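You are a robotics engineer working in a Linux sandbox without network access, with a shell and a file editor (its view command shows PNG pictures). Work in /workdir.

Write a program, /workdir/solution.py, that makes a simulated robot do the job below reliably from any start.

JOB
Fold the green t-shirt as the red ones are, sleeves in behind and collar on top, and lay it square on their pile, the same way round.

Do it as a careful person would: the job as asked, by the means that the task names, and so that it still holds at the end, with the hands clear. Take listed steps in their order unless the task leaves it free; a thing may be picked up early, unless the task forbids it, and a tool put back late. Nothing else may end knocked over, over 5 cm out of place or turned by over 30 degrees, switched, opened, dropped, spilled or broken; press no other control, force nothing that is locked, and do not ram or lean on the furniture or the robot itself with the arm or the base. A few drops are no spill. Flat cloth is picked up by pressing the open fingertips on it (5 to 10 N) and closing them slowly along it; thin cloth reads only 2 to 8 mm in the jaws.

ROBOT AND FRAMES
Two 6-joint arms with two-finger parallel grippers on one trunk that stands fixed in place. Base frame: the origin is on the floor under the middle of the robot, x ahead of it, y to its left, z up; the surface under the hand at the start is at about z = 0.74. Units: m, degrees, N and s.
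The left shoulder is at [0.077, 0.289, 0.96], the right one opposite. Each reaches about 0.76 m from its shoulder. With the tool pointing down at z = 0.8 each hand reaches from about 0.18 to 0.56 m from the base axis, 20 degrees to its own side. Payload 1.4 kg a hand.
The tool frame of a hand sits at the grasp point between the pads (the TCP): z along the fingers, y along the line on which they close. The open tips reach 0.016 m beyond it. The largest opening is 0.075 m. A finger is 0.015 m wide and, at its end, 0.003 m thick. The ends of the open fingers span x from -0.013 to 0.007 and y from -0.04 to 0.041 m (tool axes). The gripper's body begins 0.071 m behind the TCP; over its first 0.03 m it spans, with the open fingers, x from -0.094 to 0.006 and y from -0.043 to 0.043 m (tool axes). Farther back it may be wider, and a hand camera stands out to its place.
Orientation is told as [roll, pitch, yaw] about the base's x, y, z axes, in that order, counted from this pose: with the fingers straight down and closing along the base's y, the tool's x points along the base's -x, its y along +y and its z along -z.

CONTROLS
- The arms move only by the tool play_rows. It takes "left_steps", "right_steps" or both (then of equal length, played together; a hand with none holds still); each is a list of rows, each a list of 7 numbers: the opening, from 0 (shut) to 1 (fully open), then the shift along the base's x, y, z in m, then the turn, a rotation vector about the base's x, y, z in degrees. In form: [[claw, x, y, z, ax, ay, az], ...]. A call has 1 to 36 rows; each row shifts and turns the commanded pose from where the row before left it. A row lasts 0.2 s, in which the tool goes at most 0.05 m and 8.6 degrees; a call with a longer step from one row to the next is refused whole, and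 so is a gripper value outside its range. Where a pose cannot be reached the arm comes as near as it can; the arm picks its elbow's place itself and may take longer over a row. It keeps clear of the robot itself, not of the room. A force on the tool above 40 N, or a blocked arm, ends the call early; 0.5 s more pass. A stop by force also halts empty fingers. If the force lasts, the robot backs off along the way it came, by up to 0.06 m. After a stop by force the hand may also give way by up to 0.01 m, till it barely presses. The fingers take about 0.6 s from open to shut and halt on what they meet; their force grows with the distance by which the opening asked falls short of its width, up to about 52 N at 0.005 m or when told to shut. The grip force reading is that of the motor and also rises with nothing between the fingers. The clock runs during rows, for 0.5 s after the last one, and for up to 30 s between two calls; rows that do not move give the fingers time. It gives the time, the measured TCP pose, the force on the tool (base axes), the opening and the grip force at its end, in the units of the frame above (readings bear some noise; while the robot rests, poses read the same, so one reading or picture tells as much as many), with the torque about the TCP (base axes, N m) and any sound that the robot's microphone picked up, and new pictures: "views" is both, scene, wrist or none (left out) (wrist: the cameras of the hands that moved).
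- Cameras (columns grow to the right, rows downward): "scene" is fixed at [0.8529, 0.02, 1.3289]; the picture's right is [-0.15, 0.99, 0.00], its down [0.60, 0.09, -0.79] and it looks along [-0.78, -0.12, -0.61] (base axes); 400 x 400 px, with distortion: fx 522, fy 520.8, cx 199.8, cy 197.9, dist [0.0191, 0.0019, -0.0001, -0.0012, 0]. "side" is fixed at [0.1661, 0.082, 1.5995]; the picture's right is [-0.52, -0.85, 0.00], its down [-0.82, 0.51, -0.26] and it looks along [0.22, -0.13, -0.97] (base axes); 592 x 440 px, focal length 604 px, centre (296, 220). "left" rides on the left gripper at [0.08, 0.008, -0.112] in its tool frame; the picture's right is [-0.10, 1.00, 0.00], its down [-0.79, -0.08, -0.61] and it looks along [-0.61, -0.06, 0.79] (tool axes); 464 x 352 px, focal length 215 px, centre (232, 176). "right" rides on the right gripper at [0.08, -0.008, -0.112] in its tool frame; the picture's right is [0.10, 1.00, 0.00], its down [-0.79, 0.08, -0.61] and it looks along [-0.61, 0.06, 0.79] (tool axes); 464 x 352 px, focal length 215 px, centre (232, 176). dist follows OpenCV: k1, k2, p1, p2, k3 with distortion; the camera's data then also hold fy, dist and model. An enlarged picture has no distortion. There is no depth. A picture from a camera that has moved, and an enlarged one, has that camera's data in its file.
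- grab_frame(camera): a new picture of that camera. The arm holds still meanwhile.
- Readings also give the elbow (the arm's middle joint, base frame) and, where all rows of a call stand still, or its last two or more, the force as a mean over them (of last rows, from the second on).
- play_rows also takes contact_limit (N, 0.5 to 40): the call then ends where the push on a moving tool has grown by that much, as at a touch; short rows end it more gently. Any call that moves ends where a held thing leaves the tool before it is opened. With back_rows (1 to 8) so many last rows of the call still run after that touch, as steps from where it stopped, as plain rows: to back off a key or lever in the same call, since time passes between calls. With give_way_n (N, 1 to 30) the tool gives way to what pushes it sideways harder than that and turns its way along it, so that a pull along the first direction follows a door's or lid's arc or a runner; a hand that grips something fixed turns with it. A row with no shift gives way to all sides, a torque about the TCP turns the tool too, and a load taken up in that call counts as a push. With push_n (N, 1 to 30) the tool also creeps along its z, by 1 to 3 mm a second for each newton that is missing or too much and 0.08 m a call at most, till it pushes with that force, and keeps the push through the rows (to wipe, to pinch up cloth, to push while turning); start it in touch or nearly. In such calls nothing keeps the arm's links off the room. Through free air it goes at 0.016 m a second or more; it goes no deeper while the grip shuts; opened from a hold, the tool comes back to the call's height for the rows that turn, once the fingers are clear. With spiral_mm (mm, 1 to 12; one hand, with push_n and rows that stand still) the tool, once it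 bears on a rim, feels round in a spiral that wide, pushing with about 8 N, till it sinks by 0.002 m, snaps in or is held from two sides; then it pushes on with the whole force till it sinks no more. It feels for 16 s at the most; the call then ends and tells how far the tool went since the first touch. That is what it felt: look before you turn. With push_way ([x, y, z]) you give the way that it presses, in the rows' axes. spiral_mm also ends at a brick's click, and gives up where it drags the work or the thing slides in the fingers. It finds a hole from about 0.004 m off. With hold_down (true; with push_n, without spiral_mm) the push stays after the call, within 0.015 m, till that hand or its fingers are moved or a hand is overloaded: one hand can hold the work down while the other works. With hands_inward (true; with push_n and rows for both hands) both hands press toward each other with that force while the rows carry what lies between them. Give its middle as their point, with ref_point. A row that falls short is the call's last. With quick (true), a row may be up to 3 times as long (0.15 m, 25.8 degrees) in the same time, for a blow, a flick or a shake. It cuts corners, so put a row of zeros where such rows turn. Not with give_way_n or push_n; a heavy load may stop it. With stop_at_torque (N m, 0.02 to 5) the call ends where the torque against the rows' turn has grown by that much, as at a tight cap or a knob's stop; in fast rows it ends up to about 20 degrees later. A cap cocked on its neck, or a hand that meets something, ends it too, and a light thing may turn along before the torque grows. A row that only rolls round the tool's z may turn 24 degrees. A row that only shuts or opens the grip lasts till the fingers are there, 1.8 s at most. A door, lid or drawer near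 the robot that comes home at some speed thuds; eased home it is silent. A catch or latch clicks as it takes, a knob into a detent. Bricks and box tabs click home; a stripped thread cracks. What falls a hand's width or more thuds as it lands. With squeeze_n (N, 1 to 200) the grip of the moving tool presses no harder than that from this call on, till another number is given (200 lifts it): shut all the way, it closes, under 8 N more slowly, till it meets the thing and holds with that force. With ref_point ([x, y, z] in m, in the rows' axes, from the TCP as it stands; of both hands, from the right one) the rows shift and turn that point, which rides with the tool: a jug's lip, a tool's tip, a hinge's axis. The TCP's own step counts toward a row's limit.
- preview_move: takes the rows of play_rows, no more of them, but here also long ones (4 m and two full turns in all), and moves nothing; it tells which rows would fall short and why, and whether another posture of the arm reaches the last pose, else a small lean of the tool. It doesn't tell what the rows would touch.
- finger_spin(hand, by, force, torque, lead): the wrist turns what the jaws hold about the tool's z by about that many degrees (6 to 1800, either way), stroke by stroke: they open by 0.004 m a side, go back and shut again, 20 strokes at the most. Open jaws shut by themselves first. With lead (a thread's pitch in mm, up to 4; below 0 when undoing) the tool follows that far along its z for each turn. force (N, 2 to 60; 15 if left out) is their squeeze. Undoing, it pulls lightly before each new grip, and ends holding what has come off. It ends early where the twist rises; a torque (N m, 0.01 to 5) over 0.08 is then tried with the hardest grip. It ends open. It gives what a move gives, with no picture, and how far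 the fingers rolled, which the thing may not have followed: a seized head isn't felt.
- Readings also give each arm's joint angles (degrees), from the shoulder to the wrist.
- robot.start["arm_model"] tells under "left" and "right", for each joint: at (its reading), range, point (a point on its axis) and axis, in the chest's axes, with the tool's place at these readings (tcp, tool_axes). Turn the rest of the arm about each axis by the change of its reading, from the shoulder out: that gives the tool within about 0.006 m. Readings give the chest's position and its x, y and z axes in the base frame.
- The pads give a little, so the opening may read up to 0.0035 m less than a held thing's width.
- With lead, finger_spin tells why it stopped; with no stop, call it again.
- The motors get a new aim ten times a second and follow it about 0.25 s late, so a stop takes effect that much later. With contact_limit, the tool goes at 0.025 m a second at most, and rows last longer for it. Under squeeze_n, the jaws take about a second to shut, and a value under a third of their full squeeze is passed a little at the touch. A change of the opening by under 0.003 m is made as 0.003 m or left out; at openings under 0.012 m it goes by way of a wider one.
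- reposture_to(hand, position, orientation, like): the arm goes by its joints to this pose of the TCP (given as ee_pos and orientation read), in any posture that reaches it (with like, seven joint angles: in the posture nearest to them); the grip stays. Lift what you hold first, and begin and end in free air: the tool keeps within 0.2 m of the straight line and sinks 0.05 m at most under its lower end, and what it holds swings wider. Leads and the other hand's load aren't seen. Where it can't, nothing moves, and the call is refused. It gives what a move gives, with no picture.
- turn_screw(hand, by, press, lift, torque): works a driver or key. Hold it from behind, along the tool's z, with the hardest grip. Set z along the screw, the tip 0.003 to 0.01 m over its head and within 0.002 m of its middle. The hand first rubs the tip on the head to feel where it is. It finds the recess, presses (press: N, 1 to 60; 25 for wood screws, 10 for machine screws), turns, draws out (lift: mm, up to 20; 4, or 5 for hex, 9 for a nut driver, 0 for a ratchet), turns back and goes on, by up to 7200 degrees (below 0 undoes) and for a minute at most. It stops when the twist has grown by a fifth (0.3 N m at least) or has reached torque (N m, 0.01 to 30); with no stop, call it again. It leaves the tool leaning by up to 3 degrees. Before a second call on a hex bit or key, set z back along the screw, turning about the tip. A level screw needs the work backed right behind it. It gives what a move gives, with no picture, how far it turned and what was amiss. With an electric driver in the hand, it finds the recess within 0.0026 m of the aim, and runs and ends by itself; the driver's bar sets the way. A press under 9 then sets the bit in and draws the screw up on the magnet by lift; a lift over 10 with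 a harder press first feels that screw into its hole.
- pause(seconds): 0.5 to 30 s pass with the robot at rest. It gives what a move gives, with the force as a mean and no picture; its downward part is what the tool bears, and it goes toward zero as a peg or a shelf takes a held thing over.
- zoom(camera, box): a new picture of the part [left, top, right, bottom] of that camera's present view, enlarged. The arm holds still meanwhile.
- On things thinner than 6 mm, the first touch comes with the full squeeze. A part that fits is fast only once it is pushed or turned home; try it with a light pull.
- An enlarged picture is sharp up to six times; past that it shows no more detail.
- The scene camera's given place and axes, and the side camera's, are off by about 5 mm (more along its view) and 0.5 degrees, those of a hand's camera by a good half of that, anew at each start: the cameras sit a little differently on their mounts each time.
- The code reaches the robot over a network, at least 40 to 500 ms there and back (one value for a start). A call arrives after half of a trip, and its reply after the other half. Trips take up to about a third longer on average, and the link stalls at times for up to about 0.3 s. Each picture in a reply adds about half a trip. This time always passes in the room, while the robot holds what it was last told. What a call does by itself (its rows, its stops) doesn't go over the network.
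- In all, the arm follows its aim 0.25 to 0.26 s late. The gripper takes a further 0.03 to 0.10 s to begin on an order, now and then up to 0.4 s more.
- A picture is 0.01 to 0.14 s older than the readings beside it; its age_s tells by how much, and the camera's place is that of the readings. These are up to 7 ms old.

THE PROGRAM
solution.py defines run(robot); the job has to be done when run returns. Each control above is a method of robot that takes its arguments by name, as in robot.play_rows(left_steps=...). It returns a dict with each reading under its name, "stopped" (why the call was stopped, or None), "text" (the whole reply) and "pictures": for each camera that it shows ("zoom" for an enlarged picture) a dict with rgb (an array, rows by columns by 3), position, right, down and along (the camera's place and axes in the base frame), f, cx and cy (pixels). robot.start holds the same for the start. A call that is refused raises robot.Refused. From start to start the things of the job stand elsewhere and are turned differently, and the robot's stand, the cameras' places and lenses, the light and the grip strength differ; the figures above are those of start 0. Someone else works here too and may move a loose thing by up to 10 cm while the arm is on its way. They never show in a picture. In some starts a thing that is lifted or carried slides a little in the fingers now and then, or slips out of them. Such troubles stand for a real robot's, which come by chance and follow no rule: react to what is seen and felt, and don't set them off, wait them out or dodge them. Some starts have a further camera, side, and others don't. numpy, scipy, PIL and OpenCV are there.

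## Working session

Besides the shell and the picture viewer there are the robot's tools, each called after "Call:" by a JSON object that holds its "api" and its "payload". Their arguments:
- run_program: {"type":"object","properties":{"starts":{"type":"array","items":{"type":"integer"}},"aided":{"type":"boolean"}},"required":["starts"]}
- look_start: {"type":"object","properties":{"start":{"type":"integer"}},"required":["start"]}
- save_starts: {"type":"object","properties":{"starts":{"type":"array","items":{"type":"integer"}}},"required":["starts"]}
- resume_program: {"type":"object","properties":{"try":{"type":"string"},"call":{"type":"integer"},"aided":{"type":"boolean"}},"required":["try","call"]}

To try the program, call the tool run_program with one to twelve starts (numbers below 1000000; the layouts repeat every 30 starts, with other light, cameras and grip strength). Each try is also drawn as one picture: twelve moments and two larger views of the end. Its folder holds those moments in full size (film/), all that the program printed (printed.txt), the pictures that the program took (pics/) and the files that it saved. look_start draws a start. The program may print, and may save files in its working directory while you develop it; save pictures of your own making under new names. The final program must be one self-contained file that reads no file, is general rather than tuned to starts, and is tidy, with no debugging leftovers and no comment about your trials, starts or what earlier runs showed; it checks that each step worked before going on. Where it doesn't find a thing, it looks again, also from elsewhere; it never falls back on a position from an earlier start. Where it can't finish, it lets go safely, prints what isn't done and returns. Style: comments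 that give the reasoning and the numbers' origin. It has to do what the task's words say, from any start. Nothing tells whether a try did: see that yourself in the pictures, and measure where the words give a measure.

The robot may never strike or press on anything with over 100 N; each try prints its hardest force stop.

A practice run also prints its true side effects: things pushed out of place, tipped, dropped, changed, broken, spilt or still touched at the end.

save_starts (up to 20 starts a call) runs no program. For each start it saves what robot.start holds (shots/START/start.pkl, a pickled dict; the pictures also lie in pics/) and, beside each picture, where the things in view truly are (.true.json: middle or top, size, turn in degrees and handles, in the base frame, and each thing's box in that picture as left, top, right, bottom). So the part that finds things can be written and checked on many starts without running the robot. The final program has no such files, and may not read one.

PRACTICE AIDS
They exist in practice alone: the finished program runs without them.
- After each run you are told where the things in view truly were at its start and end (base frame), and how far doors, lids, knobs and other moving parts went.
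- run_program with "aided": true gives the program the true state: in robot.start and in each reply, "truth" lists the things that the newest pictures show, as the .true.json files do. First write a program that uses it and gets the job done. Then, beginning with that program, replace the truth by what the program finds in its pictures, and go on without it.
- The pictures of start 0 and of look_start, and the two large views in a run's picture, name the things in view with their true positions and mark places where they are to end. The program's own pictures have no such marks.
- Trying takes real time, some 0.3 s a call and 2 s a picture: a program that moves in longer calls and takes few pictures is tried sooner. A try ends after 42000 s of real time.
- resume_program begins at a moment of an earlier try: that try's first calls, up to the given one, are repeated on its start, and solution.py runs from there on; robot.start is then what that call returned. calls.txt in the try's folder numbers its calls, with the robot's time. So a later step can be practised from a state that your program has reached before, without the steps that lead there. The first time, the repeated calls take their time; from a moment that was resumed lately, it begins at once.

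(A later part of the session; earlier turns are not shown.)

View /workdir/v/b.png

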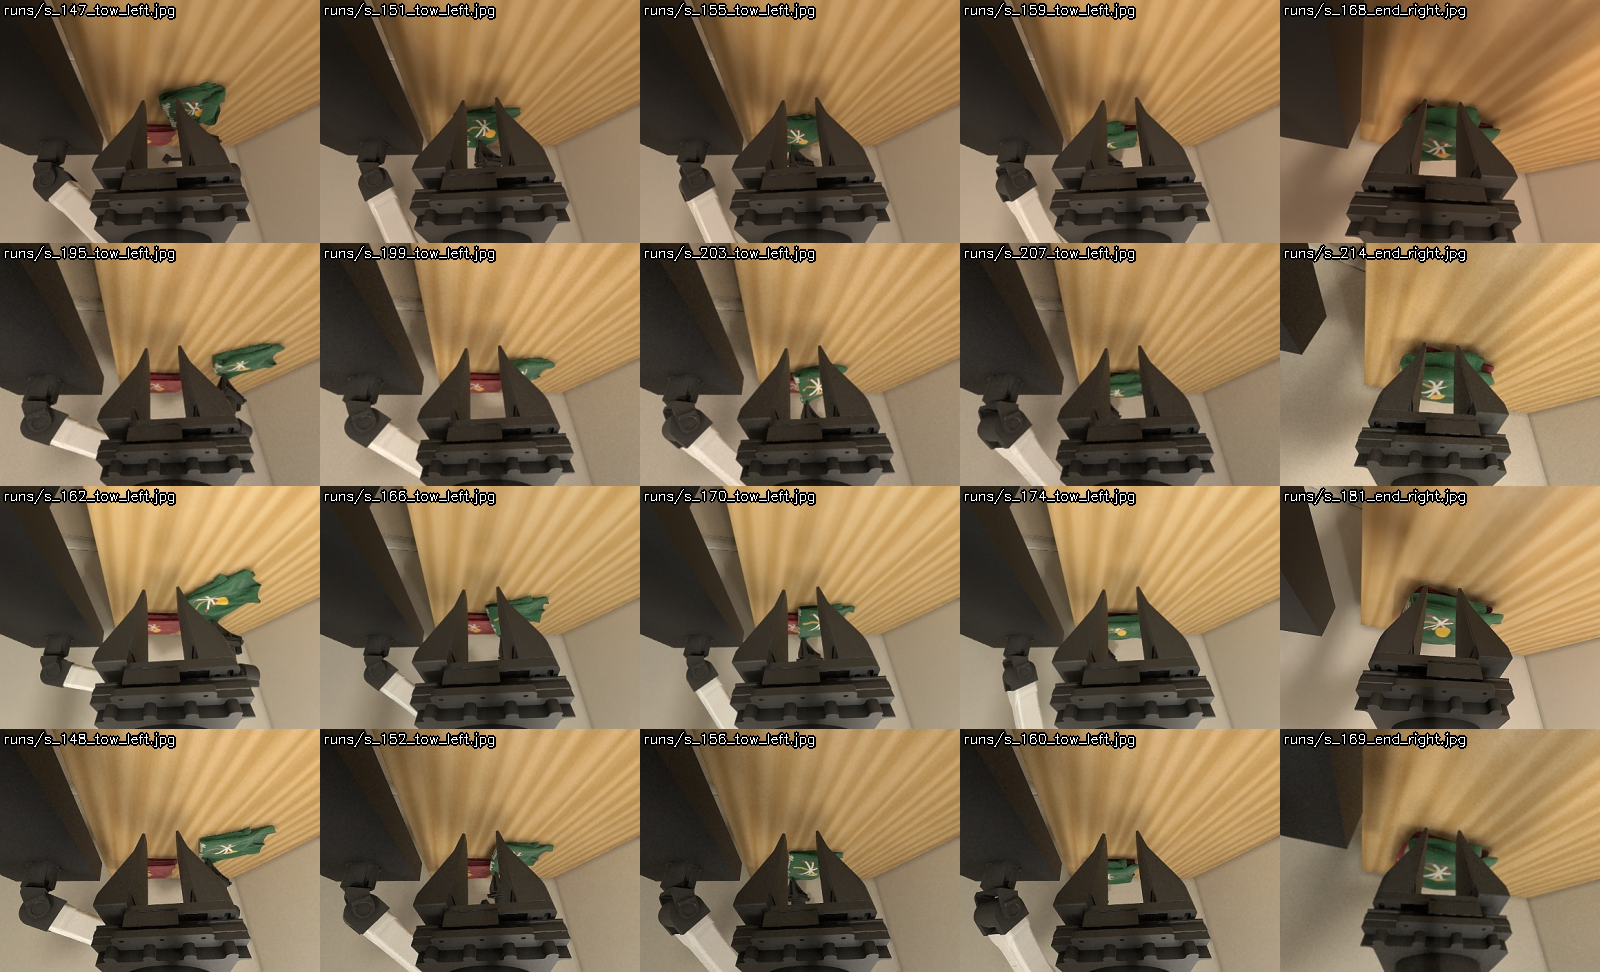

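```bash
cd /workdir; ls; ls src exp tools; wc -l src/*.py exp/e11.py
```

```text
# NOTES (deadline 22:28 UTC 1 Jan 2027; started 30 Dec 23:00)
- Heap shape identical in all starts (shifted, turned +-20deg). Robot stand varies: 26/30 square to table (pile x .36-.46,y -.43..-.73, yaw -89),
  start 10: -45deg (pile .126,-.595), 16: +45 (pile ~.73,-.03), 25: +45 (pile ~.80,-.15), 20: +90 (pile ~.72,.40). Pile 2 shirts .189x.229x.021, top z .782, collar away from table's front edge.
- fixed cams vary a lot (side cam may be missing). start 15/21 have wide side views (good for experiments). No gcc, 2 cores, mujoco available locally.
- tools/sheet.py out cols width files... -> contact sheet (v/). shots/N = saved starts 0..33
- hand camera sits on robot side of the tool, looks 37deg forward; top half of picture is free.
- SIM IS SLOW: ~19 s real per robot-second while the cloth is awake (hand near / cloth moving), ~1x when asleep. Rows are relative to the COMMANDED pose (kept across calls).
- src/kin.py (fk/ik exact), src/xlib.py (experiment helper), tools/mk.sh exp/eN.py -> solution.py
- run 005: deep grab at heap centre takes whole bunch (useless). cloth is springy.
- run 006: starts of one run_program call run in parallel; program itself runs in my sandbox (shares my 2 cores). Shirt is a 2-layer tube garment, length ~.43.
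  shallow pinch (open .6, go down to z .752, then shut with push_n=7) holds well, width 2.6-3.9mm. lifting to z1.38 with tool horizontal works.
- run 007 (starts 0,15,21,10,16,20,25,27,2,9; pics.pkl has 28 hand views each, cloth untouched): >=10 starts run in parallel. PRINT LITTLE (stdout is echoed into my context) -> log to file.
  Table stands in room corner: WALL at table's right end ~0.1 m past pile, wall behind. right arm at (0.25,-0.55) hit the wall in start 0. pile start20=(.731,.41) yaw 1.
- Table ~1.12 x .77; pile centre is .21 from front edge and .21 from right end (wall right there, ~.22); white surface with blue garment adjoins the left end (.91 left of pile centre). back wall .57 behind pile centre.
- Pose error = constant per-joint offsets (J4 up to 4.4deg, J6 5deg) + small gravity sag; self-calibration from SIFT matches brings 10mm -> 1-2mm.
PLAN: calibrate -> lowest-point regrasps on table until diagonal (sleeve tip + opposite hem corner) -> 2-hand lay-down -> fit folded template -> hem corners -> lay face down
  -> side folds -> half fold -> ONE-handed carry to pile (left arm can't reach it).
data
exp
old
pics
runs
shots
solution.py
src
start0
tools
v
exp:
e1.py
e10.py
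e11.py
e2.py
e3.py
e4.py
e5.py
e6.py
e7.py
e8.py
e9.py
e9t.py

src:
a_arm.py
b_cal.py
c_rig.py
d_see.py
d_shirt.py
e_work.py
f_job.py

tools:
ba0.py
ba1.py
ba2.py
dev.py
fitbody.py
fitbody2.py
geo.py
lib.py
mk.sh
mock.py
off.py
rows.py
seq.py
sheet.py
summ.py
tcal.py
tcal2.py
tkin.py
tlie.py
tops.py
vis.py
  162 src/a_arm.py
  238 src/b_cal.py
  233 src/c_rig.py
  155 src/d_see.py
   97 src/d_shirt.py
  274 src/e_work.py
  406 src/f_job.py
   19 exp/e11.py
 1584 total
```

```bash
cd /workdir; cat src/a_arm.py src/b_cal.py
```

```text
import itertools
import math
import re

import cv2
import numpy as np
from scipy.ndimage import gaussian_filter1d
from scipy.spatial.transform import Rotation

TABLE = 0.74        # height of the table top, as the task gives it
HANDS = ("left", "right")
SIDE = {"left": 1, "right": -1}
OTHER = {"left": "right", "right": "left"}


class Trouble(Exception):
    """A step did not work; the text says which."""


class Miss(Trouble):
    """The cloth was not taken up. It lies as it did, and the hands are above it."""


# ---------------------------------------------------------------- geometry

def rx(deg):
    c, s = math.cos(math.radians(deg)), math.sin(math.radians(deg))
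    return np.array([[1, 0, 0], [0, c, -s], [0, s, c]])


def ry(deg):
    c, s = math.cos(math.radians(deg)), math.sin(math.radians(deg))
    return np.array([[c, 0, s], [0, 1, 0], [-s, 0, c]])


def rz(deg):
    c, s = math.cos(math.radians(deg)), math.sin(math.radians(deg))
    return np.array([[c, -s, 0], [s, c, 0], [0, 0, 1]])


def turned(points, deg):
    """Points in the plane, turned about the origin."""
    return np.asarray(points, float) @ rz(deg)[:2, :2].T


def heading(v):
    return math.degrees(math.atan2(v[1], v[0]))


def way(deg):
    return turned([1, 0], deg)


def wrap(deg, period=360):
    return (deg + period / 2) % period - period / 2


def norm(v):
    return np.linalg.norm(v, axis=-1)


def unit(v):
    return v / (norm(v)[..., None] + 1e-12)


def at(xy, z):
    return np.array([xy[0], xy[1], z])


# ---------------------------------------------------------------- the arms
# Link sizes and joint ranges are those of robot.start["arm_model"], with its
# empty third joint left out. Both arms are alike but for the joints' signs.

LOW = np.array([-148, -88, 2, -88, 2, -118])
HIGH = np.array([173, 118, 175, 88, 178, 118])
UPPER_ARM = 0.264
FOREARM = np.array([0.245, 0, 0.06])
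WRIST = 0.074
TOOL = np.array([0.044, 0, 0.1663])     # from the wrist's centre to the TCP
FLANGE = np.array([[0, 0, 1], [0, 1, 0], [-1, 0, 0]])
TIP = np.array([-0.003, 0, 0.016])      # from the TCP to the middle of the fingertips
CAMERA = np.array([0.08, 0, -0.112])    # from the TCP to the hand's camera
DOWN = np.diag([-1, 1, -1])             # tool axes with the fingers straight down
SHOULDER = {hand: np.array([0.06, 0.3 * SIDE[hand], 0.96]) for hand in HANDS}


def chain(hand, q):
    """Shoulder, elbow, both wrist joints and TCP, and the tool's axes."""
    R = rz(-SIDE[hand] * q[0])
    shoulder = SHOULDER[hand] + 0.02 * R[:, 0]
    R = R @ ry(q[1])
    elbow = shoulder + UPPER_ARM * R[:, 2]
    R = R @ ry(q[2] - 90)
    wrist = elbow + R @ FOREARM
    R = R @ ry(q[3])
    centre = wrist + WRIST * R[:, 0]
    R = R @ rz(SIDE[hand] * (q[4] - 90)) @ rx(-SIDE[hand] * q[5]) @ FLANGE
    return np.array([shoulder, elbow, wrist, centre, centre + R @ TOOL]), R


def forward(hand, q):
    joints, R = chain(hand, q)
    return joints[-1], R


def inverse(hand, p, R):
    """Joint angles (elbow up) for a tool pose; None where the arm is too short."""
    w = p - R @ TOOL - SHOULDER[hand]
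    azimuth = heading(w)
    M = rz(-azimuth) @ R @ FLANGE.T
    pitch = (math.atan2(-M[2, 0], M[0, 0]) + math.pi / 2) % math.tau - math.pi / 2
    out = math.hypot(w[0], w[1]) - 0.02 - WRIST * math.cos(pitch)
    up = w[2] + WRIST * math.sin(pitch)
    d, fore = math.hypot(out, up), math.hypot(*FOREARM)
    if not 0.03 < d < UPPER_ARM + fore:
        return None
    lift = math.atan2(out, up) - math.acos((UPPER_ARM**2 + d * d - fore**2) / (2 * UPPER_ARM * d))
    bend = math.acos((d * d - UPPER_ARM**2 - fore**2) / (2 * UPPER_ARM * fore))
    bend += math.atan2(FOREARM[2], FOREARM[0])
    s = SIDE[hand]
    return np.degrees([-s * math.radians(azimuth), lift, bend, pitch - lift - bend + math.pi / 2,
                       math.pi / 2 + s * math.asin(max(-1, min(1, M[1, 0]))),
                       -s * math.atan2(-M[1, 2], M[1, 1])])


def lever(hand, q):
    """How hard the arm's own weight turns each joint, about 1 at full stretch."""
    (shoulder, elbow, wrist, _, tcp), R = chain(hand, q)
    out = rz(-SIDE[hand] * q[0])[:, 0]
    mass = tcp - R @ [0.044, 0, 0.09]
    return np.array([0, (mass + 0.5 * elbow - 1.5 * shoulder) @ out / 0.5, (mass - elbow) @ out / 0.3,
                     (mass - wrist) @ out / 0.15, math.cos(math.radians(q[4])), 0])


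# Balls (tool axes, radius) round the fingers, the housing and the camera.
GRIPPER_BALLS = np.array([
    [0, 0, 0.01, 0.02], [0, 0.035, -0.045, 0.018], [0, -0.035, -0.045, 0.018], [-0.044, 0, -0.11, 0.054],
    [-0.005, 0.045, -0.09, 0.02], [-0.005, -0.045, -0.09, 0.02], [-0.085, 0.045, -0.095, 0.015],
    [-0.085, -0.045, -0.095, 0.015], [0.085, 0, -0.12, 0.025]])


def body(hand, q):
    """Balls (centres, radii) that cover the gripper, the wrist and the arm back to the shoulder."""
    (shoulder, elbow, wrist, centre, tcp), R = chain(hand, q)
    return (np.vstack([tcp + GRIPPER_BALLS[:, :3] @ R.T, centre, np.linspace(wrist, elbow, 5), np.linspace(elbow, shoulder, 5)[1:]]),
            np.r_[GRIPPER_BALLS[:, 3], [0.06] * 10])


def gap(postures):
    """The least distance between the two arms."""
    (a, a_radii), (b, b_radii) = (body(hand, postures[hand]) for hand in HANDS)
    return (norm(a[:, None] - b) - a_radii[:, None] - b_radii).min()


def strain(hand, q, force):
    """How far beyond q the motors must aim for the fingertips to push with `force`.
    The joints are springs: 80 N m a radian in the arm, 10 in the wrist."""
    def tip(q):
        p, R = forward(hand, q)
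        return p + R @ TIP
    travel = np.array([tip(q + step) - tip(q) for step in np.eye(6) * 0.01]) / math.radians(0.01)
    return np.degrees(travel @ force / [80, 80, 80, 10, 10, 10])


# ---------------------------------------------------------------- pictures

class Grid:
    """A raster on the table, seen from above with the robot at the bottom."""

    def __init__(self, centre, half, step):
        self.corner, self.step = np.asarray(centre, float)[:2] + half, step
        rows, cols = np.round(2 * np.broadcast_to(half, 2) / step).astype(int)
        self.shape = (rows, cols)
        self.xy = self.to_xy(np.dstack(np.meshgrid(np.arange(cols), np.arange(rows)))).astype(np.float32)

    def to_xy(self, px):
        return self.corner - np.asarray(px, float)[..., ::-1] * self.step

    def to_px(self, xy):
        return ((self.corner - np.asarray(xy, float)[..., :2]) / self.step)[..., ::-1]

    def look_up(self, image, xy):
        px = np.round(self.to_px(xy)).astype(int)
        return image[px[..., 1].clip(0, self.shape[0] - 1), px[..., 0].clip(0, self.shape[1] - 1)]

    def fill(self, polygon):
        mask = np.zeros(self.shape, np.uint8)
        return cv2.fillPoly(mask, [np.round(self.to_px(polygon) * 8).astype(np.int32)], 1, shift=3)


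class View:
    """One picture with its camera. R and C (axes and place) are set by Calibration.place."""

    # Outline of the half open gripper in its own camera's picture, with some 8 px to spare.
    GRIPPER = np.array([[196, 140], [268, 140], [325, 225], [372, 255], [385, 352], [80, 352], [92, 255], [140, 225]])

    def __init__(self, camera, picture, q=None):
        self.camera, self.q, self.rgb = camera, q, picture["rgb"]
        self.K = np.array([[picture["f"], 0, picture["cx"] - 0.5],
                           [0, picture.get("fy", picture["f"]), picture["cy"] - 0.5], [0, 0, 1]])
        if "dist" in picture:
            self.rgb = cv2.undistort(self.rgb, self.K, np.array(picture["dist"], float))
        self.R = self.read_R = np.array([picture["right"], picture["down"], picture["along"]]).T
        self.C = self.read_C = np.array(picture["position"])
        self.free = np.full(self.rgb.shape[:2], 255, np.uint8)
        if q is not None:
            cv2.fillPoly(self.free, [self.GRIPPER], 0)

    def hide(self, centres, radii):
        """Leaves out the parts of the picture that balls cover."""
        u, v = np.meshgrid(*(np.arange(2, side, 4) for side in self.free.shape[::-1]))
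        rays = unit(np.dstack([u, v, np.ones_like(u)]) @ np.linalg.inv(self.K).T @ self.R.T)
        along = (rays @ (centres - self.C).T).clip(0)
        covered = (norm(centres - self.C)**2 - along**2 < (radii + 0.015)**2).any(2)
        self.free[cv2.resize(covered.astype(np.uint8), self.free.shape[::-1]) > 0] = 0

    def warp(self, image, grid, z=TABLE):
        """The image laid onto the level plane at height z."""
        x, y = grid.corner - self.C[:2]
        A = np.array([[0, -grid.step, x], [-grid.step, 0, y], [0, 0, z - self.C[2]]])
        return cv2.warpPerspective(image, self.K @ self.R.T @ A, grid.shape[::-1],
                                   flags=cv2.INTER_LINEAR | cv2.WARP_INVERSE_MAP)

    def slant(self, grid):
        """Tangent of the angle between each cell's line of sight and the vertical."""
        return np.hypot(grid.xy[..., 0] - self.C[0], grid.xy[..., 1] - self.C[1]) / (self.C[2] - TABLE)

    def sees(self, grid, slant, z=TABLE):
        ahead = (grid.xy - self.C[:2]) @ self.R[:2, 2] + (z - self.C[2]) * self.R[2, 2] > 0
        return ahead & (self.warp(self.free, grid, z) > 250) & (self.slant(grid) < slant)

    def rays(self, xy):
        """Directions to points on the table, in the camera's axes."""
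        return unit((np.c_[xy, np.full(len(xy), TABLE)] - self.C) @ self.R)

    def project(self, points):
        h = (np.asarray(points) - self.C) @ self.R @ self.K.T
        return h[..., :2] / h[..., 2:]


def chroma(rgb):
    """Log green/red and green/blue, which shade leaves alone, and log brightness."""
    r, g, b = np.moveaxis(np.log(cv2.GaussianBlur(rgb, (0, 0), 0.7).astype(np.float32) + 3), -1, 0)
    return g - r, g - b, g


# ---------------------------------------------------------------- calibration

class Calibration:
    """Where the hands and cameras truly are, from how the pictures fit together.

    The joints read some degrees off, which is a few centimetres at the table.
    The unknowns x are found by Gauss-Newton steps so that lines of sight to
    the same feature meet and the wood's grain lies on the table's plane.
    """

    # Expected spread of the unknowns (degrees, m), after the task's figures.
    # Each arm: six joint offsets, its camera's turn and shift, its own shift.
    ARM = [0.8, 1, 1, 2.5, 1.5, 3] + [0.35] * 3 + [0.002] * 3 + [0.006] * 3
    FIXED = [0.5] * 3 + [0.005] * 3
    SPREAD = np.array(ARM * 2 + FIXED * 2 + [0.4] * 4)
    FIRST = {"left": 0, "right": 15, "scene": 30, "side": 36}
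    SAG = 0.5                                   # degrees a joint gives at full stretch, to begin with
    HOME = np.array([30, 35, 85, 60, 90, 30])   # a posture in the middle of the work

    def __init__(self):
        self.x = np.zeros(len(self.SPREAD))

    def offset(self, hand, q):
        """What has to be added to the joints' readings."""
        first = self.FIRST[hand]
        return self.x[first:first + 6] + np.r_[0, self.SAG + self.x[42:], 0] * lever(hand, q)

    def shift(self, hand):
        """The arm's shift as a whole. The TCP reads nearly right in mid-work whatever
        the joints' offsets are, so the shift is expected to make up for them there."""
        first = self.FIRST[hand]
        drift = forward(hand, self.HOME + self.x[first:first + 6])[0] - forward(hand, self.HOME)[0]
        return self.x[first + 12:first + 15] - drift

    def place(self, view):
        first = self.FIRST[view.camera] + (0 if view.q is None else 6)
        turn = Rotation.from_rotvec(self.x[first:first + 3], degrees=True).as_matrix()
        move = self.x[first + 3:first + 6]
        if view.q is None:
            view.R, view.C = turn @ view.read_R, view.read_C + move
        else:
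            p0, R0 = forward(view.camera, view.q)
            p, R = forward(view.camera, view.q + self.offset(view.camera, view.q))
            view.R = R @ turn @ R0.T @ view.read_R
            view.C = p + self.shift(view.camera) + R @ (R0.T @ (view.read_C - p0) + move)
        return view

    def jacobian(self, view):
        """The camera's turn and shift for one spread of each unknown."""
        x, first = self.x.copy(), self.FIRST[view.camera]
        R, C = self.place(view).R, view.C
        J = np.zeros((6, len(x)))
        for k in range(first, first + 6) if view.q is None else [*range(first, first + 15), 42, 43, 44, 45]:
            self.x = x.copy()
            self.x[k] += 0.01 * self.SPREAD[k]
            D = self.place(view).R @ R.T
            J[:, k] = np.r_[D[2, 1], D[0, 2], D[1, 0], view.C - C] / 0.01
        self.x = x
        self.place(view)
        return J

    def fit(self, views):
        """Returns how many pairs of sight lines meet within 3 mm."""
        matches = match_features([self.place(view) for view in views])
        for step, slack in enumerate([0.01, 0.006, 0.004, 0.003, 0.002, 0.002] + [0.0015] * 4):
            J = np.array([self.jacobian(view) for view in views])
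            H, g, gaps = sight_line_terms(views, J, matches, slack)
            if step >= 7:   # the grain repeats every few cm, so it only helps from close by
                H, g = (a + b for a, b in zip((H, g), grain_terms(views, J)))
            self.x = self.x - np.linalg.solve(H + np.eye(len(g)), g + self.x / self.SPREAD) * self.SPREAD
        for view in views:
            self.place(view)
        return int((np.abs(gaps) < 0.003).sum())


def match_features(views):
    """Rows of (view, view, ray, ray) for features seen twice. They are described in
    the top view, where they keep their size and turn from picture to picture."""
    grid = Grid((0.45, 0), (0.55, 0.9), 0.002)
    sift = cv2.SIFT_create(contrastThreshold=0.006, edgeThreshold=12)
    found = []
    for index, view in enumerate(views):
        seen = cv2.erode(view.sees(grid, 1.5).astype(np.uint8), np.ones((15, 15)))
        x, y, w, h = cv2.boundingRect(seen)
        if min(w, h) < 30:
            continue
        grey = np.log(view.warp(view.rgb, grid)[y:y + h, x:x + w].mean(2, dtype=np.float32) + 8)
        grey = cv2.GaussianBlur(grey, (0, 0), 1) - cv2.blur(grey, (61, 61))
        grey = (grey * 150 + 128).clip(0, 255).astype(np.uint8)
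        upright = {key.pt: cv2.KeyPoint(*key.pt, key.size, 0, key.response, key.octave)
                   for key in sift.detect(grey, seen[y:y + h, x:x + w])}
        if len(upright) >= 5:
            keys, looks = sift.compute(grey, list(upright.values()))
            found.append((index, grid.to_xy(np.array([key.pt for key in keys]) + (x, y)), looks))
    rows = [np.zeros((0, 8))]
    for (i, a, looks_a), (j, b, looks_b) in itertools.combinations(found, 2):
        unlike = np.sqrt(np.abs((looks_a**2).sum(1)[:, None] + (looks_b**2).sum(1) - 2 * looks_a @ looks_b.T))
        unlike[norm(a[:, None] - b) > 0.08] = 600       # farther apart than the readings can err
        partner = unlike.argmin(1)
        best, second = np.partition(unlike, 1, axis=1)[:, :2].T
        good = (best < 0.78 * second) & (best < 230) & (unlike.argmin(0)[partner] == np.arange(len(a)))
        if good.sum() >= 4:
            rows.append(np.c_[np.tile([i, j], (good.sum(), 1)),
                              views[i].rays(a[good]), views[j].rays(b[partner[good]])])
    return np.concatenate(rows)


def sight_line_terms(views, J, matches, slack):
    """Normal equations for the gaps between matched sight lines (Cauchy weights)."""
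    R, C = np.array([v.R for v in views]), np.array([v.C for v in views])
    i, j = matches[:, :2].T.astype(int)
    a, b = np.einsum("nij,nj->ni", R[i], matches[:, 2:5]), np.einsum("nij,nj->ni", R[j], matches[:, 5:])
    sine, across, base = norm(np.cross(a, b)) + 1e-9, unit(np.cross(a, b)), C[j] - C[i]
    to_a = a * ((np.cross(base, b) * across).sum(1) / sine)[:, None]
    to_b = b * ((np.cross(base, a) * across).sum(1) / sine)[:, None]
    gaps = (base * across).sum(1)
    slopes = (np.einsum("ni,nik->nk", np.c_[np.cross(to_b, across), across], J[j])
              - np.einsum("ni,nik->nk", np.c_[np.cross(to_a, across), across], J[i]))
    on_table = np.abs(C[i, 2] + to_a[:, 2] - TABLE - 0.03) < 0.07 + 5 * slack
    weight = (sine > 0.08) * on_table / (1 + (gaps / slack)**2) / 0.003**2
    return slopes.T @ (slopes * weight[:, None]), slopes.T @ (weight * gaps), gaps


def grain_terms(views, J):
    """Normal equations for how each view's wood grain differs from the mean of all."""
    grid = Grid((0.5, 0), (0.5, 0.9), 0.004)
    xy = grid.xy[::2, ::2].reshape(-1, 2)
    count, mean, samples = np.full((len(xy), 1), 1e-9), np.zeros((len(xy), 3)), []
    for view, J_view in zip(views, J):
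        wood = view.sees(grid, 1.3) & (view.warp(colours(view)[..., 2], grid) > 0.98)
        cells = np.flatnonzero(cv2.erode(wood.astype(np.uint8), np.ones((13, 13)))[::2, ::2])
        if len(cells) < 100:
            continue
        grain = view.warp(np.log(view.rgb[..., 2] + np.float32(3)), grid)    # blue shows the grain best
        grain = cv2.GaussianBlur(grain, (0, 0), 1.3) - cv2.GaussianBlur(grain, (0, 0), 3.5)
        grain = np.dstack([grain, *np.gradient(grain, -grid.step)])[::2, ::2].reshape(-1, 3)[cells]
        grain /= grain[:, 0].std()
        samples.append((view, J_view, cells, grain[:, 0]))
        count[cells] += 1
        mean[cells] += grain
    mean /= count
    slopes, mean_slopes = [], np.zeros((len(xy), J.shape[2]))
    for view, J_view, cells, _ in samples:
        sight, rise = np.c_[xy[cells], np.full(len(cells), TABLE)] - view.C, mean[cells, 1:]
        normal = np.c_[rise, -(rise * sight[:, :2]).sum(1) / sight[:, 2]]
        slopes.append(-np.c_[np.cross(sight, normal), normal] @ J_view)
        mean_slopes[cells] += slopes[-1] / count[cells]
    H, g = np.zeros((J.shape[2],) * 2), np.zeros(J.shape[2])
    for (_, _, cells, value), slope in zip(samples, slopes):
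        miss, slope = value - mean[cells, 0], slope - mean_slopes[cells]
        weight = 0.3 / (1 + (miss / 0.5)**2)    # low, as neighbouring cells err together
        H += slope.T @ (slope * weight[:, None])
        g += slope.T @ (weight * miss)
    return H, g
```

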